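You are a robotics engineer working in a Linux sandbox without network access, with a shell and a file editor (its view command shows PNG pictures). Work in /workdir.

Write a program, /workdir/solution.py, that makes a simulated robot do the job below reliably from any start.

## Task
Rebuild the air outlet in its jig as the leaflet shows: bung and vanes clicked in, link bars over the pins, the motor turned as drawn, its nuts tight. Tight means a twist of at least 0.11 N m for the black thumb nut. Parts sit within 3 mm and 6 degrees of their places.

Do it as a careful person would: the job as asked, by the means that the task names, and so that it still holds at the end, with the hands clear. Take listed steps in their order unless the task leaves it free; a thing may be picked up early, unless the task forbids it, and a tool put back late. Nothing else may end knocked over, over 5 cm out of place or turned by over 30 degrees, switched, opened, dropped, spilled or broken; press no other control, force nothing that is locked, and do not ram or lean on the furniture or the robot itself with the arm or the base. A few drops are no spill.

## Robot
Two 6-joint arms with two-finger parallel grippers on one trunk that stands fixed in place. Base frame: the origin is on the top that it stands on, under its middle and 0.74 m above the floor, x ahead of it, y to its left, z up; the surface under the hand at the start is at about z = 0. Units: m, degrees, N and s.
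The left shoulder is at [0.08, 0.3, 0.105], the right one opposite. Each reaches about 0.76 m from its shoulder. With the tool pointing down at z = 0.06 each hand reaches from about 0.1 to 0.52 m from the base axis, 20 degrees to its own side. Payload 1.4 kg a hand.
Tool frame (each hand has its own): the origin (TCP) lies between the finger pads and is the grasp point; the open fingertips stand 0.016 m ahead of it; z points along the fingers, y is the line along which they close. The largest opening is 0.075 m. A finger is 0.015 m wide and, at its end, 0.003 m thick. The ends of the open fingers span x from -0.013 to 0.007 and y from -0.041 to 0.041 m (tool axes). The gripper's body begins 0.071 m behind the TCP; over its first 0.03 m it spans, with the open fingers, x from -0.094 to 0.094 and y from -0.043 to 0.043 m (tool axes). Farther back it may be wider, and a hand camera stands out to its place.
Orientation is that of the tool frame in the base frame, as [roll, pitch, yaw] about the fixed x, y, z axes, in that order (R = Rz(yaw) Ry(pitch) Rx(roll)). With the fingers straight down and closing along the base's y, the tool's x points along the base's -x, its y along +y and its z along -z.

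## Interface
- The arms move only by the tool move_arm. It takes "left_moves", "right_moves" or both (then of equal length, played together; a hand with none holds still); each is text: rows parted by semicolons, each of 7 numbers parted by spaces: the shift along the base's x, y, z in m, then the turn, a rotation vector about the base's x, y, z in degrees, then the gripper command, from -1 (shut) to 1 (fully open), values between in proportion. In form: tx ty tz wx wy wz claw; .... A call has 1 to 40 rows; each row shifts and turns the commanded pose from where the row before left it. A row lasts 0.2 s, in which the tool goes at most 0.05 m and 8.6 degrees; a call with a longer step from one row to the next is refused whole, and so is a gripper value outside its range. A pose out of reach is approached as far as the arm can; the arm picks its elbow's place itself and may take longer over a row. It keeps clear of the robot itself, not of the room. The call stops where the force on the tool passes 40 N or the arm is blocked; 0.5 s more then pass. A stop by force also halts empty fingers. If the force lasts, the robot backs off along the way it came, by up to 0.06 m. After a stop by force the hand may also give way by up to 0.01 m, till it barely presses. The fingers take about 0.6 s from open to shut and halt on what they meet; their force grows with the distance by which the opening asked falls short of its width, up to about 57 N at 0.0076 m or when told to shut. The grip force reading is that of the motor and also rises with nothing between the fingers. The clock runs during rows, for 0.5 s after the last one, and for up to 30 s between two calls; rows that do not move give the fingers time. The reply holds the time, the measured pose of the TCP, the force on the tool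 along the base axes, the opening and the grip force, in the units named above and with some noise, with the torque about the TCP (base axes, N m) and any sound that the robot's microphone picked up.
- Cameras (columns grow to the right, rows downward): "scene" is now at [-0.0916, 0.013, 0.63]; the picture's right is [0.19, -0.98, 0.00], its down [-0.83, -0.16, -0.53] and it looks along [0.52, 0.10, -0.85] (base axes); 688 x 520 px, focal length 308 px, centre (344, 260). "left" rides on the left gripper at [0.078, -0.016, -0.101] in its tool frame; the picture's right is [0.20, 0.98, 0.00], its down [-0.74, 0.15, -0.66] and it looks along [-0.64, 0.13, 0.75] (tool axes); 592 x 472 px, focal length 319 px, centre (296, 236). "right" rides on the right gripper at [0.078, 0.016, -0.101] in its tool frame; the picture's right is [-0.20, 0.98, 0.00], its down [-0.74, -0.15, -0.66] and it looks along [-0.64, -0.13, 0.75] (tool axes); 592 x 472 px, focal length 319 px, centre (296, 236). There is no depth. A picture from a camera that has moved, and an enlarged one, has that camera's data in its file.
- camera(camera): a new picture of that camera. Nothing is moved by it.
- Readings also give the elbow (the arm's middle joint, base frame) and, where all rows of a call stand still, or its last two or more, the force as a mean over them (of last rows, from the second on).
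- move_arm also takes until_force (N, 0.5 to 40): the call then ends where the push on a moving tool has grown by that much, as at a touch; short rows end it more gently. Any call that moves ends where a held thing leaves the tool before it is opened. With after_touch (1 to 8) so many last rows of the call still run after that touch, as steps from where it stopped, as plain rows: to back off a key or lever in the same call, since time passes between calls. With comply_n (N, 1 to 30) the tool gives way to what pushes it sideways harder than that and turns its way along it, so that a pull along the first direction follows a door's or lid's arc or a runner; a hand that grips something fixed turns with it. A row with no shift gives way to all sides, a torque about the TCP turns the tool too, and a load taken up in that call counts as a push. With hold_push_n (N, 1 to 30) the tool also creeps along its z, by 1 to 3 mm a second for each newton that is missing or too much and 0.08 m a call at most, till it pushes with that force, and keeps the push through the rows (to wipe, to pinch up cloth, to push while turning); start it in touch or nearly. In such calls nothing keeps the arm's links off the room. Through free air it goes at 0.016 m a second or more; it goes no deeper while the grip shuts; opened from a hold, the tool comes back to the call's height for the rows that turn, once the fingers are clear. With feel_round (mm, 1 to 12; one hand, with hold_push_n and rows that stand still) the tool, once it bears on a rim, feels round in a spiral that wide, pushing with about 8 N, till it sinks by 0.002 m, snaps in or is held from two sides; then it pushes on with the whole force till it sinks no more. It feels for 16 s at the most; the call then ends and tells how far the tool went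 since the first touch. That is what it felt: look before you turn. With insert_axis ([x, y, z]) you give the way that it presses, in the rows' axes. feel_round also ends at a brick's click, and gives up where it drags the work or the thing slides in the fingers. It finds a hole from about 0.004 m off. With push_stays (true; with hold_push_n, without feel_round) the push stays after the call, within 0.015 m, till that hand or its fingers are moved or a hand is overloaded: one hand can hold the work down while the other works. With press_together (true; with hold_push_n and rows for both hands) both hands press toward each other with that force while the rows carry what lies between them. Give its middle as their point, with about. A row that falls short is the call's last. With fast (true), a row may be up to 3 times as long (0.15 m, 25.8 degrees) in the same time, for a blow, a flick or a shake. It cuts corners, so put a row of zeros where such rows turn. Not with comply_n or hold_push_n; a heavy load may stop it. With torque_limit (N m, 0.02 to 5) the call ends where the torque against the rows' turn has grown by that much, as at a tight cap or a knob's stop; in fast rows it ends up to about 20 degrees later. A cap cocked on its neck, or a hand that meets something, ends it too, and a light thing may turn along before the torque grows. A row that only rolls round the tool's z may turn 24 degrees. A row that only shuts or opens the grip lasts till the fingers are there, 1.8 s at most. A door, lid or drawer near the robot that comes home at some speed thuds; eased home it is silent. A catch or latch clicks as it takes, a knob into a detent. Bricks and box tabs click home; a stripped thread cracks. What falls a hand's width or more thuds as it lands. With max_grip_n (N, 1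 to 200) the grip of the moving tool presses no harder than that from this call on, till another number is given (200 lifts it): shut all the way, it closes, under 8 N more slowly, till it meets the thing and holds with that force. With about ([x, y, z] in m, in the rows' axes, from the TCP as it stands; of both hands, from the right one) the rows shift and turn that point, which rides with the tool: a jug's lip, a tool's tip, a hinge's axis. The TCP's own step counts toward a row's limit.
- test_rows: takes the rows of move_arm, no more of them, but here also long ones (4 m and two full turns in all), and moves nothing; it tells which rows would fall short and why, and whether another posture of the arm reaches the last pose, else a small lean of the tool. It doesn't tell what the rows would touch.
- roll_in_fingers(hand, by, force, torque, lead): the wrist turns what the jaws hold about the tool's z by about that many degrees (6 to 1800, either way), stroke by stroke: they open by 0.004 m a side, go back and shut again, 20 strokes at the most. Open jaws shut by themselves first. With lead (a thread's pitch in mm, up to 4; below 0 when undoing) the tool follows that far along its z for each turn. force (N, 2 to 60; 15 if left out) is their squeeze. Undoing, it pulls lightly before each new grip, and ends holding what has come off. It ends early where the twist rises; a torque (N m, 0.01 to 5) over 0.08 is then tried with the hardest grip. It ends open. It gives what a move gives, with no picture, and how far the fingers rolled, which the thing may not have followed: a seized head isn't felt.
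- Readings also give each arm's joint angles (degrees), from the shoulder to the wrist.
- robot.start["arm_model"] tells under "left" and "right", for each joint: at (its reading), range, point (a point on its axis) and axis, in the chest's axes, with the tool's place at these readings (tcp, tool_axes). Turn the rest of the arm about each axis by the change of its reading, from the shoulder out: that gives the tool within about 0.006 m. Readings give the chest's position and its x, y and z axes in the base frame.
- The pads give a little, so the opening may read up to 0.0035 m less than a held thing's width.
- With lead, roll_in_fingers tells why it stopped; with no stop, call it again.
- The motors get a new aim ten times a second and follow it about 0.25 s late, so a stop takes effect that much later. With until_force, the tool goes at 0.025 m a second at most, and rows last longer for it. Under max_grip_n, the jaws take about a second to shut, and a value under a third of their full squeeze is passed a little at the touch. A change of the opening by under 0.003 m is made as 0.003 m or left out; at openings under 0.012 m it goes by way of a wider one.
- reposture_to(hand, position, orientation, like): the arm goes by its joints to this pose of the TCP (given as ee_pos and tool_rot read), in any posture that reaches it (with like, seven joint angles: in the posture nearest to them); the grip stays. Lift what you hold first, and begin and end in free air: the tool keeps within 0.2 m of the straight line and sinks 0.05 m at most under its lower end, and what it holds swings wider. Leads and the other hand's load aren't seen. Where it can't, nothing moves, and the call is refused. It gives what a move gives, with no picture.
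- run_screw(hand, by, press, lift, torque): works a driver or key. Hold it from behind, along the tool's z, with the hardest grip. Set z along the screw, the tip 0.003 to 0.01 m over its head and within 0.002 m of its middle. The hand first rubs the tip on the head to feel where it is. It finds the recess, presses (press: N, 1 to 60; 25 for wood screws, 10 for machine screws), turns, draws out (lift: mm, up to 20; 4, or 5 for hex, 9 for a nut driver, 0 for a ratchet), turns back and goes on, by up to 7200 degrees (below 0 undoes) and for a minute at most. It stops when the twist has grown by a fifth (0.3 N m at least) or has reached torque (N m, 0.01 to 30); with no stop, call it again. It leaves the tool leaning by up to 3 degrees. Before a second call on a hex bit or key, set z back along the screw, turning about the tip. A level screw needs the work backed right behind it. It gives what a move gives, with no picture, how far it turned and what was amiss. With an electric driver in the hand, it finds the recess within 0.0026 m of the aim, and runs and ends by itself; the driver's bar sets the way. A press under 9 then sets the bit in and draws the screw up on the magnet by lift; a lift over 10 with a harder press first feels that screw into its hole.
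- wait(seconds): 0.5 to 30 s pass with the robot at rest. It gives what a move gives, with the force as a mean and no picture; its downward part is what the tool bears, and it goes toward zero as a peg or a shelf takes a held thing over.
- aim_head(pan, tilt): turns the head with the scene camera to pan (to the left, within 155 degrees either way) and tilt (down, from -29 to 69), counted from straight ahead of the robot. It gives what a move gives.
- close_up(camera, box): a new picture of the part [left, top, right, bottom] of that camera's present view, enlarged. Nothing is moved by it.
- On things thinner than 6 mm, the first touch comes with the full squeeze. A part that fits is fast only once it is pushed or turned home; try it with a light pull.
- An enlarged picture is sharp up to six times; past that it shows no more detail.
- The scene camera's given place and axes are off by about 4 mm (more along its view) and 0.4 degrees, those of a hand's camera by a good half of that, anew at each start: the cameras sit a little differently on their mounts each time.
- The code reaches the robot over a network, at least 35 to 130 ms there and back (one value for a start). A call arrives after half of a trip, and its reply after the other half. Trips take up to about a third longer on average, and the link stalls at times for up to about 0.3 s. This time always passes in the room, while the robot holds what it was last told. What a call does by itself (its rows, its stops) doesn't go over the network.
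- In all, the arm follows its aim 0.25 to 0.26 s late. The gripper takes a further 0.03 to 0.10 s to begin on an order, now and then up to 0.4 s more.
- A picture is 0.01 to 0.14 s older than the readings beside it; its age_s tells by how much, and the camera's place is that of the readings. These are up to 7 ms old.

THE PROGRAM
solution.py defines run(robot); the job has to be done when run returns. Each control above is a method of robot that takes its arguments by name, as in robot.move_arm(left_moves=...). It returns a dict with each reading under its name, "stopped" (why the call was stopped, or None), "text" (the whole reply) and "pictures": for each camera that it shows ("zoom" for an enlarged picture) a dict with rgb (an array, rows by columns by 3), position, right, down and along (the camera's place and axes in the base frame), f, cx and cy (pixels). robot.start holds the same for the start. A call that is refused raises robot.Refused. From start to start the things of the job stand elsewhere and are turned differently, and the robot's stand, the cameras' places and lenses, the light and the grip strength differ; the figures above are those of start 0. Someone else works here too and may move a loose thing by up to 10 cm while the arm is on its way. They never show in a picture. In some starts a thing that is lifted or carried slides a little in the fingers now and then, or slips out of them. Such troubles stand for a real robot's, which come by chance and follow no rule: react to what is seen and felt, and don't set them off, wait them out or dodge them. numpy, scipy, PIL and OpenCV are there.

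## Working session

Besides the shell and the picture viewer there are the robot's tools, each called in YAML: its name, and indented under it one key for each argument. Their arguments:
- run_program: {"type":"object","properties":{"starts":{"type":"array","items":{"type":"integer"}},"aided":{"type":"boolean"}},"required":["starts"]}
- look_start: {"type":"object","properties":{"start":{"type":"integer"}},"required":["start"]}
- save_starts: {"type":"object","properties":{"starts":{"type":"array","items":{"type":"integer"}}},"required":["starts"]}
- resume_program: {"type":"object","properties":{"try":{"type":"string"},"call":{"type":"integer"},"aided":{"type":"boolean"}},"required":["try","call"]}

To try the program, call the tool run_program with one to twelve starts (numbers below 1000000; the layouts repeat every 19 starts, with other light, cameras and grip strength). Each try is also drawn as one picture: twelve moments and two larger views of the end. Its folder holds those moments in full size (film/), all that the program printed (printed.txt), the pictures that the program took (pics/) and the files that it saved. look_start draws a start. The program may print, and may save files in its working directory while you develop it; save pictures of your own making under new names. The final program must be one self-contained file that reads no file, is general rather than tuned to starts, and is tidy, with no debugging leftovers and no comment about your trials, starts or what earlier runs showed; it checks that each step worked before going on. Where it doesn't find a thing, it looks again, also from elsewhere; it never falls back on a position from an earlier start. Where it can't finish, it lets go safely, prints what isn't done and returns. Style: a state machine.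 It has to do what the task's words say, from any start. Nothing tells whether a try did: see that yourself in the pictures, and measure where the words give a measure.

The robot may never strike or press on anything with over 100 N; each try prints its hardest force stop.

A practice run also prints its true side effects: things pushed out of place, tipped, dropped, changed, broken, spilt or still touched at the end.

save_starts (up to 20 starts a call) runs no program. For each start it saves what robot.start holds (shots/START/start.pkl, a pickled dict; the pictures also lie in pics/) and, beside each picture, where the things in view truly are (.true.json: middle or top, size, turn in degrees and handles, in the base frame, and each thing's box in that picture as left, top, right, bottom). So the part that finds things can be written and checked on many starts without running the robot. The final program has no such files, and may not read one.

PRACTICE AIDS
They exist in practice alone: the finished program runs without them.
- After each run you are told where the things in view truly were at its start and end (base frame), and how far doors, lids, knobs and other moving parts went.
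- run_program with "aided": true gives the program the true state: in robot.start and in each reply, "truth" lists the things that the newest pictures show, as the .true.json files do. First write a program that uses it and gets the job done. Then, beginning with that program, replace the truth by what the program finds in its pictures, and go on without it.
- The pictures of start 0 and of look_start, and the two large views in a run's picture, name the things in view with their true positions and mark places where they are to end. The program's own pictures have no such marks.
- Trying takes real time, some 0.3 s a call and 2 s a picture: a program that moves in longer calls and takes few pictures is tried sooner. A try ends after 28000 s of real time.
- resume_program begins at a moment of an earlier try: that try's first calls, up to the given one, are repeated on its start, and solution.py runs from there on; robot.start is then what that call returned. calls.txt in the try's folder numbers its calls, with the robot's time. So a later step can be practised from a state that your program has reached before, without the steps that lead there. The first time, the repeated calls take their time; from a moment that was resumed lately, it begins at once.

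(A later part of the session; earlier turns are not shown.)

run_program:
  starts: [69,70,71,72,73,74,75,76,77,78,79,80]

```text
start 69: the program ran to its end; ended at 1442 s after 642 calls; force stops 0; side effects: none; picture: runs/036_start69/film.png
truly, at the start (base frame, m): link bar middle [0.425, 0.285, 0.021], turned -92.0 degrees; link bar middle [0.475, 0.283, 0.021], turned -92.0 degrees; air vane middle [0.439, 0.122, 0.042], turned -85.0 degrees; air vane middle [0.443, 0.082, 0.042], turned -85.0 degrees; air vane middle [0.446, 0.042, 0.042], turned -85.0 degrees; air vane middle [0.45, 0.002, 0.042], turned -85.0 degrees; air vane middle [0.408, -0.183, 0.042], turned -79.0 degrees; air vane middle [0.416, -0.223, 0.042], turned -79.0 degrees; air vane middle [0.424, -0.262, 0.042], turned -79.0 degrees; air vane middle [0.431, -0.301, 0.042], turned -79.0 degrees; black thumb nut middle [0.204, -0.027, 0.009], turned 156.0 degrees; black thumb nut middle [0.52, -0.494, 0.009], turned 166.0 degrees; drain bung middle [0.106, -0.171, 0.013], turned 163.0 degrees; link board middle [0.45, 0.284, 0.009], turned -92.0 degrees; vane board middle [0.424, -0.242, 0.01], turned -79.0 degrees; motor board middle [0.343, -0.47, 0.01], turned -90.0 degrees
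truly, at the end (base frame, m): link bar middle [0.336, 0.014, 0.065], turned 90.0 degrees; link bar middle [0.337, -0.155, 0.065], turned -90.0 degrees; swing motor middle [0.319, -0.276, 0.021], turned -90.0 degrees; air vane middle [0.315, 0.07, 0.044], turned -90.0 degrees; air vane middle [0.315, 0.032, 0.044], turned -90.0 degrees; air vane middle [0.314, -0.006, 0.044], turned -90.0 degrees; air vane middle [0.314, -0.044, 0.044], turned -90.0 degrees; air vane middle [0.314, -0.098, 0.044], turned -90.0 degrees; air vane middle [0.314, -0.136, 0.044], turned -90.0 degrees; air vane middle [0.314, -0.174, 0.044], turned -90.0 degrees; air vane middle [0.314, -0.212, 0.044], turned -90.0 degrees; black thumb nut middle [0.345, -0.273, 0.034], turned -136.0 degrees; black thumb nut middle [0.291, -0.273, 0.034], turned 169.0 degrees; drain bung middle [0.306, 0.108, 0.024], turned -77.0 degrees; link board middle [0.45, 0.284, 0.009], turned -92.0 degrees; vane board middle [0.424, -0.241, 0.01], turned -79.0 degrees
motor, insert: stopped in row 7 (right hand): the held thing left the tool; the commanded pose is now the measured one
The outlet is rebuilt.
calls 642 real 1808

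start 70: the program ran to its end; ended at 1724 s after 731 calls; force stops 0; side effects: none; picture: runs/036_start70/film.png
truly, at the start (base frame, m): link bar middle [0.297, 0.283, 0.021], turned -91.0 degrees; link bar middle [0.347, 0.281, 0.021], turned -91.0 degrees; swing motor middle [0.558, -0.482, 0.011], turned 140.0 degrees; air vane middle [0.458, 0.184, 0.042], turned -100.0 degrees; air vane middle [0.451, 0.145, 0.042], turned -100.0 degrees; air vane middle [0.444, 0.105, 0.042], turned -100.0 degrees; air vane middle [0.437, 0.066, 0.042], turned -100.0 degrees; air vane middle [0.432, -0.135, 0.042], turned -75.0 degrees; air vane middle [0.443, -0.173, 0.042], turned -75.0 degrees; air vane middle [0.453, -0.212, 0.042], turned -75.0 degrees; air vane middle [0.464, -0.25, 0.042], turned -75.0 degrees; black thumb nut middle [0.242, -0.465, 0.009], turned -52.0 degrees; black thumb nut middle [0.237, -0.366, 0.009], turned -115.0 degrees; drain bung middle [0.333, -0.462, 0.021], turned -133.0 degrees; link board middle [0.322, 0.282, 0.009], turned -91.0 degrees; vane board middle [0.452, -0.191, 0.01], turned -75.0 degrees
truly, at the end (base frame, m): link bar middle [0.335, 0.013, 0.065], turned 90.0 degrees; link bar middle [0.335, -0.156, 0.065], turned 90.0 degrees; swing motor middle [0.318, -0.277, 0.021], turned -90.0 degrees; air vane middle [0.314, 0.07, 0.044], turned -90.0 degrees; air vane middle [0.314, 0.032, 0.044], turned -90.0 degrees; air vane middle [0.314, -0.006, 0.044], turned -90.0 degrees; air vane middle [0.314, -0.044, 0.044], turned -90.0 degrees; air vane middle [0.314, -0.098, 0.044], turned -90.0 degrees; air vane middle [0.314, -0.136, 0.044], turned -90.0 degrees; air vane middle [0.314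, -0.174, 0.044], turned -90.0 degrees; air vane middle [0.314, -0.212, 0.044], turned -90.0 degrees; black thumb nut middle [0.291, -0.273, 0.034], turned -159.0 degrees; black thumb nut middle [0.345, -0.273, 0.034], turned -33.0 degrees; drain bung middle [0.306, 0.108, 0.024], turned -111.0 degrees; link board middle [0.322, 0.282, 0.009], turned -91.0 degrees; vane board middle [0.452, -0.191, 0.01], turned -75.0 degrees
nut 1, press: it stands 4 mm over its seat and 1 mm beside it
nut 1, wind: the fingers shut to 0.0 mm
nut 1: it is not where it was
nut 1, find: it is not found
nut 1, pick: stopped in row 7 (right hand): the arm was blocked; the commanded pose is now the measured one
nut 2, pick: stopped in row 7 (right hand): the arm was blocked; the commanded pose is now the measured one
The outlet is rebuilt.
calls 731 real 2092

start 71: the program ran to its end; ended at 1186 s after 532 calls; force stops 0; side effects: none; picture: runs/036_start71/film.png
truly, at the start (base frame, m): link bar middle [0.38, 0.409, 0.021], turned -61.0 degrees; link bar middle [0.424, 0.433, 0.021], turned -61.0 degrees; swing motor middle [0.273, -0.403, 0.019], turned -100.0 degrees; air vane middle [0.436, 0.167, 0.042], turned -80.0 degrees; air vane middle [0.443, 0.127, 0.042], turned -80.0 degrees; air vane middle [0.451, 0.088, 0.042], turned -80.0 degrees; air vane middle [0.458, 0.048, 0.042], turned -80.0 degrees; air vane middle [0.459, -0.111, 0.042], turned -106.0 degrees; air vane middle [0.448, -0.149, 0.042], turned -106.0 degrees; air vane middle [0.436, -0.188, 0.042], turned -106.0 degrees; air vane middle [0.425, -0.226, 0.042], turned -106.0 degrees; black thumb nut middle [0.332, -0.39, 0.009], turned 49.0 degrees; black thumb nut middle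 [0.493, -0.362, 0.009], turned -39.0 degrees; drain bung middle [0.266, -0.479, 0.013], turned -32.0 degrees; link board middle [0.402, 0.421, 0.009], turned -61.0 degrees; vane board middle [0.446, -0.17, 0.01], turned -106.0 degrees
truly, at the end (base frame, m): link bar middle [0.336, -0.055, 0.065], turned -90.0 degrees; link bar middle [0.336, 0.112, 0.065], turned -90.0 degrees; swing motor middle [0.318, -0.177, 0.021], turned -90.0 degrees; air vane middle [0.314, 0.17, 0.044], turned -90.0 degrees; air vane middle [0.314, 0.132, 0.044], turned -90.0 degrees; air vane middle [0.314, 0.094, 0.044], turned -90.0 degrees; air vane middle [0.314, 0.056, 0.044], turned -90.0 degrees; air vane middle [0.314, 0.002, 0.044], turned -90.0 degrees; air vane middle [0.314, -0.036, 0.044], turned -90.0 degrees; air vane middle [0.314, -0.074, 0.044], turned -90.0 degrees; air vane middle [0.314, -0.112, 0.044], turned -90.0 degrees; black thumb nut middle [0.291, -0.173, 0.034], turned 144.0 degrees; black thumb nut middle [0.345, -0.173, 0.034], turned -99.0 degrees; drain bung middle [0.306, 0.208, 0.024], turned -97.0 degrees; motor board middle [0.229, -0.335, 0.01], turned -81.0 degrees; link board middle [0.402, 0.421, 0.009], turned -61.0 degrees
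nut 2: it is not where it was
The outlet is rebuilt.
calls 532 real 1476

start 72: the program ran to its end; ended at 1189 s after 524 calls; force stops 0; side effects: none; picture: runs/036_start72/film.png
truly, at the start (base frame, m): link bar middle [0.203, 0.423, 0.021], turned -98.0 degrees; link bar middle [0.253, 0.416, 0.021], turned -98.0 degrees; swing motor middle [0.192, -0.314, 0.011], turned -72.0 degrees; air vane middle [0.431, 0.275, 0.042], turned -88.0 degrees; air vane middle [0.432, 0.235, 0.042], turned -88.0 degrees; air vane middle [0.433, 0.195, 0.042], turned -88.0 degrees; air vane middle [0.434, 0.156, 0.042], turned -88.0 degrees; air vane middle [0.421, -0.123, 0.042], turned -98.0 degrees; air vane middle [0.416, -0.162, 0.042], turned -98.0 degrees; air vane middle [0.411, -0.202, 0.042], turned -98.0 degrees; air vane middle [0.405, -0.242, 0.042], turned -98.0 degrees; black thumb nut middle [0.521, -0.243, 0.009], turned 44.0 degrees; black thumb nut middle [0.293, -0.506, 0.009], turned -10.0 degrees; drain bung middle [0.14, -0.118, 0.013], turned -109.0 degrees; vane board middle [0.436, 0.216, 0.01], turned -88.0 degrees; motor board middle [0.343, -0.37, 0.01], turned -90.0 degrees
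truly, at the end (base frame, m): link bar middle [0.335, 0.112, 0.065], turned 90.0 degrees; link bar middle [0.335, -0.056, 0.065], turned 90.0 degrees; swing motor middle [0.318, -0.176, 0.021], turned -89.0 degrees; air vane middle [0.314, 0.17, 0.044], turned -90.0 degrees; air vane middle [0.314, 0.132, 0.044], turned -90.0 degrees; air vane middle [0.314, 0.094, 0.044], turned -90.0 degrees; air vane middle [0.314, 0.056, 0.044], turned -90.0 degrees; air vane middle [0.314, 0.002, 0.044], turned -90.0 degrees; air vane middle [0.314, -0.036, 0.044], turned -90.0 degrees; air vane middle [0.314, -0.074, 0.044], turned -90.0 degrees; air vane middle [0.314, -0.112, 0.044], turned -90.0 degrees; black thumb nut middle [0.345, -0.173, 0.034], turned -124.0 degrees; black thumb nut middle [0.291, -0.173, 0.034], turned 108.0 degrees; drain bung middle [0.306, 0.208, 0.024], turned -36.0 degrees; motor board middle [0.343, -0.37, 0.01], turned -90.0 degrees; link board middle [0.228, 0.42, 0.009], turned -98.0 degrees
The outlet is rebuilt.
calls 524 real 1551

start 73: the program ran to its end; ended at 1209 s after 539 calls; force stops 0; side effects: none; picture: runs/036_start73/film.png
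truly, at the start (base frame, m): link bar middle [0.279, 0.404, 0.021], turned -79.0 degrees; link bar middle [0.328, 0.413, 0.021], turned -79.0 degrees; swing motor middle [0.536, -0.194, 0.011], turned 58.0 degrees; air vane middle [0.368, 0.259, 0.042], turned -87.0 degrees; air vane middle [0.37, 0.219, 0.042], turned -87.0 degrees; air vane middle [0.372, 0.179, 0.042], turned -87.0 degrees; air vane middle [0.375, 0.139, 0.042], turned -87.0 degrees; air vane middle [0.376, -0.123, 0.042], turned -84.0 degrees; air vane middle [0.38, -0.162, 0.042], turned -84.0 degrees; air vane middle [0.384, -0.202, 0.042], turned -84.0 degrees; air vane middle [0.388, -0.242, 0.042], turned -84.0 degrees; black thumb nut middle [0.345, -0.332, 0.009], turned -19.0 degrees; black thumb nut middle [0.445, -0.464, 0.009], turned -22.0 degrees; drain bung middle [0.195, -0.346, 0.021], turned 72.0 degrees; vane board middle [0.375, 0.2, 0.01], turned -87.0 degrees; vane board middle [0.386, -0.182, 0.01], turned -84.0 degrees
truly, at the end (base frame, m): link bar middle [0.285, -0.056, 0.065], turned 90.0 degrees; link bar middle [0.285, 0.113, 0.065], turned -90.0 degrees; swing motor middle [0.269, -0.177, 0.021], turned -90.0 degrees; air vane middle [0.264, 0.17, 0.044], turned -90.0 degrees; air vane middle [0.264, 0.132, 0.044], turned -90.0 degrees; air vane middle [0.264, 0.094, 0.044], turned -90.0 degrees; air vane middle [0.264, 0.056, 0.044], turned -90.0 degrees; air vane middle [0.264, 0.002, 0.044], turned -90.0 degrees; air vane middle [0.264, -0.036, 0.044], turned -90.0 degrees; air vane middle [0.264, -0.074, 0.044], turned -90.0 degrees; air vane middle [0.264, -0.112, 0.044], turned -90.0 degrees; black thumb nut middle [0.295, -0.173, 0.034], turned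 -126.0 degrees; black thumb nut middle [0.241, -0.173, 0.034], turned -139.0 degrees; drain bung middle [0.256, 0.208, 0.024], turned -130.0 degrees; motor board middle [0.208, -0.338, 0.01], turned -118.0 degrees; link board middle [0.303, 0.409, 0.009], turned -79.0 degrees
The outlet is rebuilt.
calls 539 real 1558

start 74: the program ran to its end; ended at 1268 s after 569 calls; force stops 0; side effects: none; picture: runs/036_start74/film.png
truly, at the start (base frame, m): link bar middle [0.2, 0.469, 0.021], turned -111.0 degrees; swing motor middle [0.351, -0.22, 0.011], turned -107.0 degrees; air vane middle [0.405, 0.294, 0.042], turned -84.0 degrees; air vane middle [0.41, 0.254, 0.042], turned -84.0 degrees; air vane middle [0.414, 0.214, 0.042], turned -84.0 degrees; air vane middle [0.418, 0.174, 0.042], turned -84.0 degrees; air vane middle [0.442, -0.106, 0.042], turned -94.0 degrees; air vane middle [0.439, -0.146, 0.042], turned -94.0 degrees; air vane middle [0.436, -0.186, 0.042], turned -94.0 degrees; air vane middle [0.433, -0.226, 0.042], turned -94.0 degrees; black thumb nut middle [0.62, -0.193, 0.009], turned -116.0 degrees; black thumb nut middle [0.303, -0.409, 0.011], turned -139.0 degrees; drain bung middle [0.55, -0.196, 0.013], turned -170.0 degrees; vane board middle [0.416, 0.234, 0.01], turned -84.0 degrees; motor board middle [0.334, -0.325, 0.01], turned -91.0 degrees; vane board middle [0.441, -0.166, 0.01], turned -94.0 degrees
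truly, at the end (base frame, m): link bar middle [0.335, 0.162, 0.065], turned 90.0 degrees; link bar middle [0.335, -0.006, 0.065], turned 90.0 degrees; swing motor middle [0.317, -0.126, 0.021], turned -90.0 degrees; air vane middle [0.314, 0.22, 0.044], turned -90.0 degrees; air vane middle [0.314, 0.182, 0.044], turned -90.0 degrees; air vane middle [0.314, 0.144, 0.044], turned -90.0 degrees; air vane middle [0.314, 0.106, 0.044], turned -90.0 degrees; air vane middle [0.314, 0.052, 0.044], turned -90.0 degrees; air vane middle [0.314, 0.014, 0.044], turned -90.0 degrees; air vane middle [0.314, -0.024, 0.044], turned -90.0 degrees; air vane middle [0.314, -0.062, 0.044], turned -90.0 degrees; black thumb nut middle [0.345, -0.123, 0.034], turned 119.0 degrees; black thumb nut middle [0.291, -0.123, 0.034], turned -165.0 degrees; drain bung middle [0.306, 0.258, 0.024], turned 14.0 degrees; motor board middle [0.334, -0.325, 0.01], turned -90.0 degrees; vane board middle [0.417, 0.233, 0.01], turned -84.0 degrees
nut 2, pick: the hand does not get round it
The outlet is rebuilt.
calls 569 real 1596

start 75: the program ran to its end; ended at 1172 s after 521 calls; force stops 0; side effects: none; picture: runs/036_start75/film.png
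truly, at the start (base frame, m): link bar middle [0.288, 0.424, 0.021], turned -91.0 degrees; link bar middle [0.338, 0.423, 0.021], turned -91.0 degrees; swing motor middle [0.131, -0.067, 0.011], turned 147.0 degrees; air vane middle [0.463, 0.297, 0.042], turned -93.0 degrees; air vane middle [0.461, 0.257, 0.042], turned -93.0 degrees; air vane middle [0.459, 0.217, 0.042], turned -93.0 degrees; air vane middle [0.456, 0.177, 0.042], turned -93.0 degrees; air vane middle [0.469, -0.037, 0.042], turned -86.0 degrees; air vane middle [0.472, -0.077, 0.042], turned -86.0 degrees; air vane middle [0.475, -0.116, 0.042], turned -86.0 degrees; air vane middle [0.477, -0.156, 0.042], turned -86.0 degrees; black thumb nut middle [0.158, -0.198, 0.009], turned -102.0 degrees; drain bung middle [0.323, -0.347, 0.021], turned 39.0 degrees; vane board middle [0.464, 0.237, 0.01], turned -93.0 degrees; motor board middle [0.314, -0.367, 0.01], turned -87.0 degrees; link board middle [0.313, 0.423, 0.009], turned -91.0 degrees
truly, at the end (base frame, m): link bar middle [0.335, 0.112, 0.065], turned 90.0 degrees; link bar middle [0.337, -0.055, 0.065], turned 91.0 degrees; swing motor middle [0.318, -0.176, 0.021], turned -90.0 degrees; air vane middle [0.314, 0.17, 0.044], turned -90.0 degrees; air vane middle [0.314, 0.132, 0.044], turned -90.0 degrees; air vane middle [0.314, 0.094, 0.044], turned -90.0 degrees; air vane middle [0.314, 0.056, 0.044], turned -90.0 degrees; air vane middle [0.314, 0.002, 0.044], turned -90.0 degrees; air vane middle [0.314, -0.036, 0.044], turned -90.0 degrees; air vane middle [0.314, -0.074, 0.044], turned -90.0 degrees; air vane middle [0.314, -0.112, 0.044], turned -90.0 degrees; black thumb nut middle [0.291, -0.173, 0.034], turned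 126.0 degrees; black thumb nut middle [0.345, -0.173, 0.034], turned 147.0 degrees; drain bung middle [0.306, 0.208, 0.024], turned 74.0 degrees; motor board middle [0.314, -0.367, 0.01], turned -87.0 degrees; link board middle [0.313, 0.423, 0.009], turned -91.0 degrees
The outlet is rebuilt.
calls 521 real 1539

start 76: the program ran to its end; ended at 1222 s after 524 calls; force stops 0; side effects: none; picture: runs/036_start76/film.png
truly, at the start (base frame, m): link bar middle [0.384, 0.477, 0.021], turned -112.0 degrees; link bar middle [0.43, 0.459, 0.021], turned -112.0 degrees; swing motor middle [0.371, -0.34, 0.019], turned -14.0 degrees; air vane middle [0.475, 0.282, 0.042], turned -95.0 degrees; air vane middle [0.471, 0.242, 0.042], turned -95.0 degrees; air vane middle [0.467, 0.202, 0.042], turned -95.0 degrees; air vane middle [0.464, 0.162, 0.042], turned -95.0 degrees; air vane middle [0.434, -0.113, 0.042], turned -96.0 degrees; air vane middle [0.43, -0.153, 0.042], turned -96.0 degrees; air vane middle [0.426, -0.193, 0.042], turned -96.0 degrees; air vane middle [0.422, -0.233, 0.042], turned -96.0 degrees; black thumb nut middle [0.236, -0.189, 0.009], turned -10.0 degrees; black thumb nut middle [0.506, -0.105, 0.009], turned 124.0 degrees; drain bung middle [0.521, -0.312, 0.013], turned 178.0 degrees; motor board middle [0.402, -0.36, 0.01], turned -90.0 degrees; vane board middle [0.473, 0.222, 0.01], turned -95.0 degrees
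truly, at the end (base frame, m): link bar middle [0.336, 0.163, 0.065], turned 90.0 degrees; link bar middle [0.336, -0.005, 0.065], turned 90.0 degrees; swing motor middle [0.318, -0.127, 0.021], turned -90.0 degrees; air vane middle [0.314, 0.22, 0.044], turned -90.0 degrees; air vane middle [0.314, 0.182, 0.044], turned -90.0 degrees; air vane middle [0.314, 0.144, 0.044], turned -90.0 degrees; air vane middle [0.314, 0.106, 0.044], turned -90.0 degrees; air vane middle [0.314, 0.052, 0.044], turned -90.0 degrees; air vane middle [0.314, 0.014, 0.044], turned -90.0 degrees; air vane middle [0.314, -0.024, 0.044], turned -90.0 degrees; air vane middle [0.314, -0.062, 0.044], turned -90.0 degrees; black thumb nut middle [0.291, -0.123, 0.034], turned 134.0 degrees; black thumb nut middle [0.345, -0.123, 0.034], turned -85.0 degrees; drain bung middle [0.306, 0.258, 0.024], turned -18.0 degrees; motor board middle [0.402, -0.36, 0.01], turned -90.0 degrees; vane board middle [0.433, -0.174, 0.01], turned -95.0 degrees
The outlet is rebuilt.
calls 524 real 1569

start 77: the program ran to its end; ended at 1233 s after 554 calls; force stops 0; side effects: none; picture: runs/036_start77/film.png
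truly, at the start (base frame, m): link bar middle [0.233, 0.342, 0.021], turned -70.0 degrees; link bar middle [0.281, 0.359, 0.021], turned -70.0 degrees; swing motor middle [0.397, -0.396, 0.011], turned 163.0 degrees; air vane middle [0.394, 0.11, 0.042], turned -103.0 degrees; air vane middle [0.385, 0.071, 0.042], turned -103.0 degrees; air vane middle [0.376, 0.032, 0.042], turned -103.0 degrees; air vane middle [0.368, -0.007, 0.042], turned -103.0 degrees; air vane middle [0.4, -0.19, 0.042], turned -73.0 degrees; air vane middle [0.412, -0.228, 0.042], turned -73.0 degrees; air vane middle [0.424, -0.266, 0.042], turned -73.0 degrees; air vane middle [0.436, -0.304, 0.042], turned -73.0 degrees; black thumb nut middle [0.38, -0.542, 0.009], turned -173.0 degrees; black thumb nut middle [0.53, -0.315, 0.009], turned -64.0 degrees; drain bung middle [0.201, -0.367, 0.013], turned 72.0 degrees; motor board middle [0.293, -0.42, 0.01], turned -90.0 degrees; link board middle [0.257, 0.35, 0.009], turned -70.0 degrees
truly, at the end (base frame, m): link bar middle [0.285, -0.106, 0.065], turned -90.0 degrees; link bar middle [0.287, 0.063, 0.065], turned 90.0 degrees; swing motor middle [0.269, -0.226, 0.021], turned -90.0 degrees; air vane middle [0.264, 0.12, 0.044], turned -90.0 degrees; air vane middle [0.264, 0.082, 0.044], turned -90.0 degrees; air vane middle [0.264, 0.044, 0.044], turned -90.0 degrees; air vane middle [0.264, 0.006, 0.044], turned -90.0 degrees; air vane middle [0.264, -0.048, 0.044], turned -90.0 degrees; air vane middle [0.264, -0.086, 0.044], turned -90.0 degrees; air vane middle [0.264, -0.124, 0.044], turned -90.0 degrees; air vane middle [0.264, -0.162, 0.044], turned -90.0 degrees; black thumb nut middle [0.241, -0.223, 0.034],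 turned -172.0 degrees; black thumb nut middle [0.295, -0.223, 0.034], turned -154.0 degrees; drain bung middle [0.256, 0.158, 0.024], turned 0.0 degrees; link board middle [0.257, 0.35, 0.009], turned -70.0 degrees; motor board middle [0.293, -0.42, 0.01], turned -90.0 degrees
The outlet is rebuilt.
calls 554 real 1545

start 78: the program ran to its end; ended at 1256 s after 554 calls; force stops 0; side effects: none; picture: runs/036_start78/film.png
truly, at the start (base frame, m): link bar middle [0.279, 0.398, 0.021], turned -56.0 degrees; link bar middle [0.321, 0.426, 0.021], turned -56.0 degrees; swing motor middle [0.16, -0.157, 0.011], turned -91.0 degrees; air vane middle [0.418, 0.224, 0.042], turned -80.0 degrees; air vane middle [0.425, 0.185, 0.042], turned -80.0 degrees; air vane middle [0.432, 0.146, 0.042], turned -80.0 degrees; air vane middle [0.44, 0.106, 0.042], turned -80.0 degrees; air vane middle [0.419, -0.053, 0.042], turned -89.0 degrees; air vane middle [0.42, -0.093, 0.042], turned -89.0 degrees; air vane middle [0.421, -0.133, 0.042], turned -89.0 degrees; air vane middle [0.421, -0.173, 0.042], turned -89.0 degrees; black thumb nut middle [0.521, -0.294, 0.009], turned -72.0 degrees; black thumb nut middle [0.396, -0.255, 0.009], turned 112.0 degrees; drain bung middle [0.249, -0.381, 0.021], turned -78.0 degrees; vane board middle [0.433, 0.166, 0.01], turned -80.0 degrees; link board middle [0.3, 0.412, 0.009], turned -56.0 degrees
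truly, at the end (base frame, m): link bar middle [0.336, -0.004, 0.065], turned 90.0 degrees; link bar middle [0.337, 0.164, 0.065], turned 90.0 degrees; swing motor middle [0.318, -0.127, 0.021], turned -90.0 degrees; air vane middle [0.314, 0.22, 0.044], turned -90.0 degrees; air vane middle [0.314, 0.182, 0.044], turned -90.0 degrees; air vane middle [0.314, 0.144, 0.044], turned -90.0 degrees; air vane middle [0.314, 0.106, 0.044], turned -91.0 degrees; air vane middle [0.314, 0.052, 0.044], turned -90.0 degrees; air vane middle [0.314, 0.014, 0.044], turned -90.0 degrees; air vane middle [0.314, -0.024, 0.044], turned -90.0 degrees; air vane middle [0.314, -0.062, 0.044], turned -90.0 degrees; black thumb nut middle [0.291, -0.123, 0.034], turned 114.0 degrees; black thumb nut middle [0.345, -0.123, 0.034], turned -133.0 degrees; drain bung middle [0.306, 0.258, 0.024], turned -175.0 degrees; motor board middle [0.254, -0.32, 0.01], turned -79.0 degrees; link board middle [0.3, 0.412, 0.009], turned -56.0 degrees
nut 2: it is not where it was
The outlet is rebuilt.
calls 554 real 1568

start 79: the program ran to its end; ended at 1291 s after 563 calls; force stops 0; side effects: none; picture: runs/036_start79/film.png
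truly, at the start (base frame, m): link bar middle [0.211, 0.393, 0.021], turned -68.0 degrees; link bar middle [0.258, 0.412, 0.021], turned -68.0 degrees; swing motor middle [0.46, -0.383, 0.011], turned 118.0 degrees; air vane middle [0.434, 0.252, 0.042], turned -83.0 degrees; air vane middle [0.439, 0.212, 0.042], turned -83.0 degrees; air vane middle [0.443, 0.172, 0.042], turned -83.0 degrees; air vane middle [0.448, 0.132, 0.042], turned -83.0 degrees; air vane middle [0.439, -0.135, 0.042], turned -90.0 degrees; air vane middle [0.439, -0.175, 0.042], turned -90.0 degrees; air vane middle [0.439, -0.215, 0.042], turned -90.0 degrees; air vane middle [0.439, -0.255, 0.042], turned -90.0 degrees; black thumb nut middle [0.506, -0.269, 0.009], turned -146.0 degrees; black thumb nut middle [0.149, -0.205, 0.009], turned -110.0 degrees; drain bung middle [0.401, -0.055, 0.013], turned -26.0 degrees; motor board middle [0.343, -0.37, 0.01], turned -90.0 degrees; vane board middle [0.443, -0.195, 0.01], turned -90.0 degrees
truly, at the end (base frame, m): link bar middle [0.336, -0.054, 0.065], turned 91.0 degrees; link bar middle [0.335, 0.113, 0.065], turned 90.0 degrees; swing motor middle [0.318, -0.176, 0.021], turned -90.0 degrees; air vane middle [0.314, 0.17, 0.044], turned -90.0 degrees; air vane middle [0.314, 0.132, 0.044], turned -90.0 degrees; air vane middle [0.314, 0.094, 0.044], turned -90.0 degrees; air vane middle [0.314, 0.056, 0.044], turned -90.0 degrees; air vane middle [0.314, 0.002, 0.044], turned -90.0 degrees; air vane middle [0.314, -0.036, 0.044], turned -90.0 degrees; air vane middle [0.314, -0.074, 0.044], turned -90.0 degrees; air vane middle [0.314, -0.112, 0.044], turned -90.0 degrees; black thumb nut middle [0.291, -0.173, 0.034],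 turned 97.0 degrees; black thumb nut middle [0.345, -0.173, 0.034], turned 146.0 degrees; drain bung middle [0.306, 0.208, 0.024], turned 13.0 degrees; motor board middle [0.343, -0.37, 0.01], turned -90.0 degrees; link board middle [0.235, 0.403, 0.009], turned -68.0 degrees
The outlet is rebuilt.
calls 563 real 1612

start 80: the program ran to its end; ended at 1350 s after 583 calls; force stops 0; side effects: none; picture: runs/036_start80/film.png
truly, at the start (base frame, m): link bar middle [0.224, 0.211, 0.021], turned -122.0 degrees; link bar middle [0.267, 0.185, 0.021], turned -122.0 degrees; swing motor middle [0.437, -0.704, 0.011], turned 132.0 degrees; air vane middle [0.43, 0.088, 0.042], turned -87.0 degrees; air vane middle [0.432, 0.048, 0.042], turned -87.0 degrees; air vane middle [0.434, 0.008, 0.042], turned -87.0 degrees; air vane middle [0.436, -0.032, 0.042], turned -87.0 degrees; air vane middle [0.424, -0.238, 0.042], turned -97.0 degrees; air vane middle [0.419, -0.277, 0.042], turned -97.0 degrees; air vane middle [0.415, -0.317, 0.042], turned -97.0 degrees; air vane middle [0.41, -0.357, 0.042], turned -97.0 degrees; black thumb nut middle [0.231, -0.483, 0.009], turned 150.0 degrees; black thumb nut middle [0.085, -0.586, 0.009], turned 59.0 degrees; vane board middle [0.421, -0.298, 0.01], turned -97.0 degrees; outlet frame middle [0.318, -0.195, 0.022], turned -90.0 degrees; link board middle [0.245, 0.198, 0.009], turned -122.0 degrees
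truly, at the end (base frame, m): link bar middle [0.335, -0.087, 0.065], turned 90.0 degrees; link bar middle [0.335, -0.255, 0.065], turned -90.0 degrees; swing motor middle [0.317, -0.376, 0.021], turned -90.0 degrees; air vane middle [0.314, -0.03, 0.044], turned -90.0 degrees; air vane middle [0.314, -0.068, 0.044], turned -90.0 degrees; air vane middle [0.314, -0.106, 0.044], turned -90.0 degrees; air vane middle [0.314, -0.144, 0.044], turned -90.0 degrees; air vane middle [0.314, -0.198, 0.044], turned -90.0 degrees; air vane middle [0.314, -0.236, 0.044], turned -90.0 degrees; air vane middle [0.314, -0.274, 0.044], turned -90.0 degrees; air vane middle [0.314, -0.312, 0.044], turned -90.0 degrees; black thumb nut middle [0.345, -0.373, 0.034], turned -145.0 degrees; black thumb nut middle [0.291, -0.373, 0.034], turned 172.0 degrees; drain bung middle [0.306, 0.008, 0.024], turned 2.0 degrees; outlet frame middle [0.318, -0.195, 0.022], turned -90.0 degrees; link board middle [0.245, 0.198, 0.009], turned -122.0 degrees
The outlet is rebuilt.
calls 583 real 1665
```

```bash
cd /workdir; cp -r src tmp/src_ctx14b; n=$(grep -n "nut 1 plan" runs/036_start70/log.txt | head -1 | cut -d: -f1); sed -n "$n,+215p" runs/036_start70/log.txt | grep -v "  survey\|frame True\|swing" | cut -c1-165 | awk '!/fit nut NO/ || (++c<=8)' | head -130
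```

```text
 343 nut 1 plan t628 real849 right F[-1.7 -0.4 -1.4] gap 58.9
 343   move right relay w18 cost 5.0 to [154.2 -70.    8.9] lean 15>15
 343 nut 1 pick t628 real857 right F[-1.7 -0.4 -1.4] gap 58.9
 346    fit nut OK sup 0.93 n116 col 0.59 sh 1.00 at [ 244.3 -364.1    8.1] yaw 86 up -0.04 moved [-0.4  2.4 -4.4  1.4 -2.1 -0.8] n083
 347       steer [-0.3  0.3 -1.1] F[0.5 1.4 1.3] gap 35.8
 348    fit nut OK sup 0.89 n147 col 0.58 sh 1.00 at [ 243.3 -363.9    8.2] yaw 67 up -0.04 moved [ 0.5 -0.9 -0.3  0.2 -2.1 -0.1] n084
 349       steer [-1.   0.4  0.5] F[2.6 0.5 2.7] gap 35.8
 351       steer [-1.5  0.9 -0.3] off [  82.8 -303.4   18.9] [  0.4   0.  125.8] F[ 0.4  0.2 -3. ] gap 16.8
 351 nut 1 set_down t651 real874 right off [  82.8 -303.4   18.9] [  0.4   0.  125.8] F[ 0.4  0.2 -3. ] gap 16.8
 354    frame False 0.00 n0 m0.00 tcp moved [0. 0. 0.] [0. 0. 0.] n085
 354    held 0.98/0.51 0.98/0.51 0.98/0.51 shift [ 0.5 -0.   1.6] [ 0.  -1.7  0. ] n086
 355       steer [-0.1  0.4  0.6] off [0.  0.5 0.6] [ 0.1 -0.  -0.4] F[ 1.1 -0.7  2. ] gap 16.8
 356       press 3 off [-0.4 -1.  -1.7] [-0.2  0.  -0.4] F[-0.3  0.6  5.5] gap 16.8
 356 nut 1 release t668 real894 right off [-0.4 -1.  -1.7] [-0.2  0.  -0.4] F[-0.3  0.6  5.5] gap 16.8
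 358       steer [-1.3 -1.4 -0.7] F[-1.6  0.8 -2.1] gap 35.8
 358 nut 1 plan t671 real897 right F[-1.6  0.8 -2.1] gap 35.8
 358   move right final w18 cost 1.7 to [ 352.2 -266.4   25.9] lean 39>51
 358 nut 1 pick t671 real897 right F[-1.6  0.8 -2.1] gap 35.8
 361    fit nut OK sup 0.84 n102 col 0.53 sh 1.00 at [159.5 -87.    2.5] yaw -46 up -0.00 moved [-6.4  3.7  5.8 -0.8 -0.2 -0. ] n087
 362       steer [-1.2 -0.3  0.2] F[-0.4 -0.6  1.4] gap 35.8
 363    fit nut OK sup 0.83 n122 col 0.44 sh 1.00 at [160.7 -87.6   3.9] yaw 118 up 0.03 moved [ 1.1 -0.8  1.1 -0.3  1.8 -0. ] n088
 364       steer [-0.  -2.5 -0.1] F[ 1.6 -5.   6.8] gap 35.7
 365       steer [-1.2 -0.  -0.5] F[-0.5  1.2 -2.4] gap 35.8
 366       steer [-0.1  0.2 -0.2] F[ 1.4 -3.5  5.1] gap 35.8
 368       steer [-0.5 -1.  -0.9] off [-198.2  187.5   -2.9] [ -13.3  108.8 -101.8] F[ 0.1 -0.3 -2.9] gap 16.5
 368 nut 1 insert t687 real911 right off [-198.2  187.5   -2.9] [ -13.3  108.8 -101.8] F[ 0.1 -0.3 -2.9] gap 16.5
 371    held 0.88/0.24 0.91/0.26 0.92/0.26 shift [-0.2 -0.7 -1.2] [0.1 2.8 0. ] n089
 372       steer [-1.5  0.5 -1.6] off [-1.6  0.5 11.7] [0.1 0.2 0. ] F[ 0.7 -2.6 -0.1] gap 16.5
 373    held 0.92/0.26 0.98/0.25 shift [ 0.7  3.8 -3.2] [-0.1  7.8  0. ] n090
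 374       steer [ 0.5  0.5 -0.1] off [ 0.3  0.6 13.2] [0.4 0.3 0. ] F[ 0.4 -1.4 -3.2] gap 16.5
 375       steer [0.3 0.1 2.2] off [0.2 0.1 4.2] [0.1 0.2 0.1] F[-0.4  0.5  3.6] gap 16.5
 376       press 4 off [ 0.5 -0.6  2.8] [-0.2  0.1  0.2] F[-1.2  1.1  5.7] gap 16.5
 376 nut 1 press t708 real945 right off [ 0.5 -0.6  2.8] [-0.2  0.1  0.2] F[-1.2  1.1  5.7] gap 16.5
 377       press 5 off [ 0.3 -0.5  2. ] [-0.2  0.1  0.2] F[-1.  -0.9  7.6] gap 16.5
 378       press 0 off [-0.1  0.7  4.2] [0.4 0.4 0.1] F[ 0.4 -0.7  1.7] gap 16.5
 379       steer [-0.3  0.6  0.8] off [-0.4  1.3 19.3] [0.5 0.4 0.2] F[ 0.9  0.3 -3.4] gap 16.5
 379   SETBACK Setback('it stands 4 mm over its seat and 1 mm beside it')
 379 nut 1 recover t712 real953 right off [-0.4  1.3 19.3] [0.5 0.4 0.2] F[ 0.9  0.3 -3.4] gap 16.5
 379 nut 1 plan t712 real953 right off [-0.4  1.3 19.3] [0.5 0.4 0.2] F[ 0.9  0.3 -3.4] gap 16.5
 379   move right final w18 cost 0.5 to [ 352.2 -266.4   25.9] lean 39>51
 379 nut 1 insert t712 real954 right off [-0.4  1.3 19.3] [ 0.5  0.3 15.2] F[ 0.9  0.3 -3.4] gap 16.5
 381    held 0.81/0.34 0.90/0.34 0.90/0.34 shift [-0.1  1.2 -3.4] [-0.1  1.5 -0. ] n092
 382       steer [-0.3  0.2 -1.7] off [-0.5  0.3 11.6] [ 0.2  0.3 -0.2] F[-1.1 -1.   0.9] gap 16.5
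 383    frame False 0.83 n171 m0.58 tcp moved [0. 0. 0.] [0. 0. 0.] n093
 383    held 0.90/0.41 0.90/0.41 shift [-0.2 -0.1 -0.2] [-0.1 -0.5 -0. ] n094
 385       steer [-1.5  0.2 -0.7] off [-1.9  0.2 21.6] [ 0.1  0.7 -0.1] F[-0.3 -1.2 -2.6] gap 16.5
 386       steer [-1.4  0.  -0.1] off [-1.9  0.2 13.2] [ 0.2  0.9 -0. ] F[-0.3  0.2  1.7] gap 16.5
 387       steer [ 1.1 -0.8  0. ] off [ 1.3 -1.  22.3] [-0.3 -0.3 -0. ] F[-0.2  0.  -1.8] gap 16.5
 388       steer [ 1.3 -1.  -0.1] off [ 1.4 -1.2 13.1] [-0.2 -0.1 -0. ] F[-0.6 -0.3  2.7] gap 16.5
 389       steer [ 0.1 -0.5  0.2] off [ 0.1 -0.6  2.2] [-0.2 -0.1 -0. ] F[-0.6 -0.9  2.3] gap 16.3
 390       press 4 off [ 0.7 -1.1  1. ] [-0.4 -0.4 -0. ] F[-0.9 -1.9  6.7] gap 16.3
 390 nut 1 press t730 real982 right off [ 0.7 -1.1  1. ] [-0.4 -0.4 -0. ] F[-0.9 -1.9  6.7] gap 16.3
 391       press 5 off [ 0.8 -1.4  0.1] [-0.5 -0.4 -0.1] F[-0.7 -0.3  7.3] gap 16.3
 392       press 0 off [ 0.9 -0.5  1.9] [-0.1 -0.4 -0.1] F[-0.3 -0.1  1.4] gap 16.3
 392 nut 1 release t733 real987 right off [ 0.9 -0.5  1.9] [-0.1 -0.4 -0.1] F[-0.3 -0.1  1.4] gap 16.3
 394       steer [-0.8  0.6 -1.3] F[ 1.2  0.9 -2.2] gap 36.4
 394 nut 1 plan t736 real990 right F[ 1.2  0.9 -2.2] gap 36.4
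 394 nut 1 check t736 real990 right F[ 1.2  0.9 -2.2] gap 36.4
 395    fit nut NO sup 0.11 n18 col 0.01 sh 0.98 at [ 352.3 -267.9   36.1] yaw -120 up 1.00 moved [ 1.1  0.7 -1.3 -0.5  0.8  0. ] n095
 396    fit nut NO sup 0.29 n16 col 0.01 sh 0.97 at [ 352.2 -268.5   36.5] yaw -120 up 1.00 moved [ 1.7  0.9 -0.9 -0.6  0.5  0. ] n096
 399    fit nut NO sup 0.25 n26 col 0.01 sh 0.97 at [ 350.6 -265.8   34.6] yaw -120 up 1.00 moved [ 0.  -1.4 -2.7  1.9  1.1  0.1] n097
 399 nut 1 reach_nut t742 real1002 right F[-0.2 -0.9 -3.1] gap 36.4
 404       steer [-1.   0.3 -0.7] F[-0.6  0.4  0.6] gap 42.4
 405       steer [0.4 0.7 0.7] F[0.3 1.1 2.2] gap 42.4
 405 nut 1 wind t759 real1014 right F[0.3 1.1 2.2] gap 42.4
 406   SETBACK Setback('the fingers shut to 0.0 mm')
 406 nut 1 recover t761 real1015 right F[0.4 1.  1.3] gap 0.0
 408       steer [-0.3  0.1 -0.7] F[ 0.7  0.6 -2.2] gap 19.9
 408 nut 1 choose t764 real1018 right F[ 0.7  0.6 -2.2] gap 19.9
 408 nut 1 plan t764 real1018 right F[ 0.7  0.6 -2.2] gap 19.9
 408   move right final w18 cost 0.0 to [ 352.2 -266.4   25.9] lean 15>15
 408 nut 1 pick t764 real1018 right F[ 0.7  0.6 -2.2] gap 19.9
 411    fit nut NO sup 0.15 n22 col 0.36 sh 0.95 at [ 344.2 -280.5   34.4] yaw 0 up 1.00 moved [ -7.5 -14.   -3.    0.4  -2.5   0.6] n098
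 411 nut 1 find t772 real1024 right F[0.5 0.3 0.7] gap 36.0
 418    frame False 0.00 n0 m0.00 tcp moved [0. 0. 0.] [0. 0. 0.] n099
 423    frame False 0.00 n0 m0.00 tcp moved [0. 0. 0.] [0. 0. 0.] n100
 430    frame False 0.82 n30 m0.80 tcp moved [0. 0. 0.] [0. 0. 0.] n101
 431    fit nut OK sup 0.97 n71 col 0.66 sh 0.72 at [ 261.1 -463.3    9.8] yaw 131 up -0.04 moved [ 1.4 -0.4 -2.7 -5.4 -2.5 -0. ] n102
 431    fit nut NO sup 0.98 n70 col 0.65 sh 0.69 at [ 261.3 -463.4    9.7] yaw -178 up -0.05 moved [ 1.4 -0.4 -2.8 -5.4 -3.3 -4. ] n103
 432    fit nut OK sup 0.97 n69 col 0.66 sh 0.72 at [ 261.7 -463.6    9.3] yaw 99 up -0.05 moved [ 0.9  7.3  5.1 57.7 -3.2 -0. ] n104
 432    fit nut NO sup 0.97 n72 col 0.67 sh 0.68 at [ 262.  -463.7    9. ] yaw -168 up -0.06 moved [ 0.7  7.6  5.  57.6  0.4 -7.8] n105
 433    fit nut NO sup 0.27 n20 col 0.54 sh 0.63 at [ 261.2 -466.4    9. ] yaw -33 up -1.00 moved [ 6.1 -0.8  2.5  0.3 -0.3  8.1] n106
 433    fit nut OK sup 0.77 n51 col 0.80 sh 0.71 at [ 261.7 -463.5    9.5] yaw 0 up -0.86 moved [  7.3   1.9   3.7  31.1  -3.6 -25.1] n107
 435    frame False 0.00 n0 m0.00 tcp moved [0. 0. 0.] [0. 0. 0.] n108
 439    frame False 0.00 n0 m0.00 tcp moved [0. 0. 0.] [0. 0. 0.] n109
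 445    frame False 0.00 n0 m0.00 tcp moved [0. 0. 0.] [0. 0. 0.] n110
 447    frame False 0.00 n0 m0.00 tcp moved [0. 0. 0.] [0. 0. 0.] n111
 455    frame False 0.00 n0 m0.00 tcp moved [0. 0. 0.] [0. 0. 0.] n112
 457    frame False 0.00 n0 m0.00 tcp moved [0. 0. 0.] [0. 0. 0.] n113
 460    fit nut NO sup 0.40 n53 col 0.71 sh 0.92 at [ 356.1 -289.9   28.1] yaw 79 up 0.01 moved [-1.9  0.4  0.6 14.7  0.5  0. ] n114
 461   SETBACK Setback('it is not found')
 461 nut 1 recover t925 real1173 right F[-2.7  0.  -1.7] gap 36.0
 461 nut 1 choose t925 real1173 right F[-2.7  0.  -1.7] gap 36.0
 461 nut 1 plan t925 real1173 right F[-2.7  0.  -1.7] gap 36.0
 461 nut 1 find t925 real1173 right F[-2.7  0.  -1.7] gap 36.0
 465    frame False 0.00 n0 m0.00 tcp moved [0. 0. 0.] [0. 0. 0.] n119
 469    frame False 0.00 n0 m0.00 tcp moved [0. 0. 0.] [0. 0. 0.] n120
 474    frame False 0.00 n0 m0.00 tcp moved [0. 0. 0.] [0. 0. 0.] n121
 476    frame False 0.00 n0 m0.00 tcp moved [0. 0. 0.] [0. 0. 0.] n122
 483    frame False 1.00 n32 m0.96 tcp moved [0. 0. 0.] [0. 0. 0.] n127
 484    fit nut OK sup 0.93 n56 col 0.83 sh 0.72 at [ 258.8 -465.    11.4] yaw 103 up -0.02 moved [ 2.7  2.3 -0.6 26.6 -1.3  0.2] n128
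 484    fit nut OK sup 0.98 n63 col 0.86 sh 0.71 at [ 257.8 -465.2   12.1] yaw 46 up -0.03 moved [  3.6  -5.6   1.3 -29.7   1.1  12. ] n129
 485    fit nut OK sup 0.92 n55 col 0.83 sh 0.72 at [ 258.3 -465.1   11.8] yaw 112 up -0.02 moved [ 3.2  2.  -2.2 21.2 -1.3  0.1] n130
 485    fit nut OK sup 0.98 n66 col 0.84 sh 0.72 at [ 258.7 -465.    11.3] yaw 93 up -0.04 moved [  2.8  -5.1  -1.3 -29.1  -1.7   2. ] n131
 491    frame False 0.00 n0 m0.00 tcp moved [0. 0. 0.] [0. 0. 0.] n132
 493    frame False 0.00 n0 m0.00 tcp moved [0. 0. 0.] [0. 0. 0.] n133
 496    frame False 0.00 n0 m0.00 tcp moved [0. 0. 0.] [0. 0. 0.] n134
 502    frame False 0.00 n0 m0.00 tcp moved [0. 0. 0.] [0. 0. 0.] n135
 504    frame False 1.00 n34 m1.00 tcp moved [0. 0. 0.] [0. 0. 0.] n136
 508    frame False 0.00 n0 m0.00 tcp moved [0. 0. 0.] [0. 0. 0.] n137
 511    fit nut OK sup 0.95 n116 col 0.63 sh 0.92 at [ 354.7 -288.8   28. ] yaw 109 up 0.00 moved [-1.9  0.2 -3.4  6.5  0.   0. ] n138
 511 nut 1 plan t1073 real1300 right F[ 1.3 -2.1  1.3] gap 36.0
 511   move right relay w18 cost 5.8 to [ 171.5 -560.     8.9] lean 0>0
 511 nut 1 pick t1073 real1305 right F[ 1.3 -2.1  1.3] gap 36.0
 514    fit nut OK sup 0.80 n96 col 0.66 sh 0.85 at [ 353.2 -288.6   27.1] yaw -64 up 0.01 moved [ 2.9 -0.7  0.2 -0.3 -0.3  0.1] n139
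 515       steer [-0.3  0.7  0.1] F[0.6 1.1 2. ] gap 36.0
 516    fit nut OK sup 0.79 n131 col 0.80 sh 0.86 at [ 352.9 -290.5   27.3] yaw -141 up 0.00 moved [-0.2 -0.6  1.8  0.3 -0.1 -0.2] n140
 517       steer [ 0.3 -0.5  0.7] F[-0.2  0.8  1.9] gap 36.0
 519       steer [ 1.1 -0.  -2.8] off [179.5 280.6  35.7] [  0.4   0.3 101.6] F[ 0.1  0.7 -3.2] gap 16.5
 519 nut 1 set_down t1091 real1318 right off [179.5 280.6  35.7] [  0.4   0.3 101.6] F[ 0.1  0.7 -3.2] gap 16.5
 521    frame False 0.00 n0 m0.00 tcp moved [0. 0. 0.] [0. 0. 0.] n141
 521    held 0.88/0.64 0.95/0.65 0.92/0.65 shift [ 0.2  0.2 -0.4] [ 0.5 -1.8  0.1] n142
 522       steer [-0.9 -0.3  4.5] off [-0.8 -0.3  4.6] [ 0.1 -0.2 -0.1] F[-1.3 -0.7  7.8] gap 16.3
 523       press 3 off [-0.9 -0.6  3.8] [-0.  -0.1 -0.1] F[-1.1  0.7  8.3] gap 16.3
 523 nut 1 release t1104 real1331 right off [-0.9 -0.6  3.8] [-0.  -0.1 -0.1] F[-1.1  0.7  8.3] gap 16.3
 525    !! None stopped in row 7 (right hand): the arm was blocked; the commanded pose is now the measured one
 527       steer [-0.4  1.2 -2.1] F[ 0.  -3.   0.9] gap 36.4
 527 nut 1 plan t1110 real1334 right F[ 0.  -3.   0.9] gap 36.4
 527   move right final w18 cost 2.5 to [ 352.2 -266.4   25.9] lean 39>51
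 527 nut 1 pick t1110 real1334 right F[ 0.  -3.   0.9] gap 36.4
```

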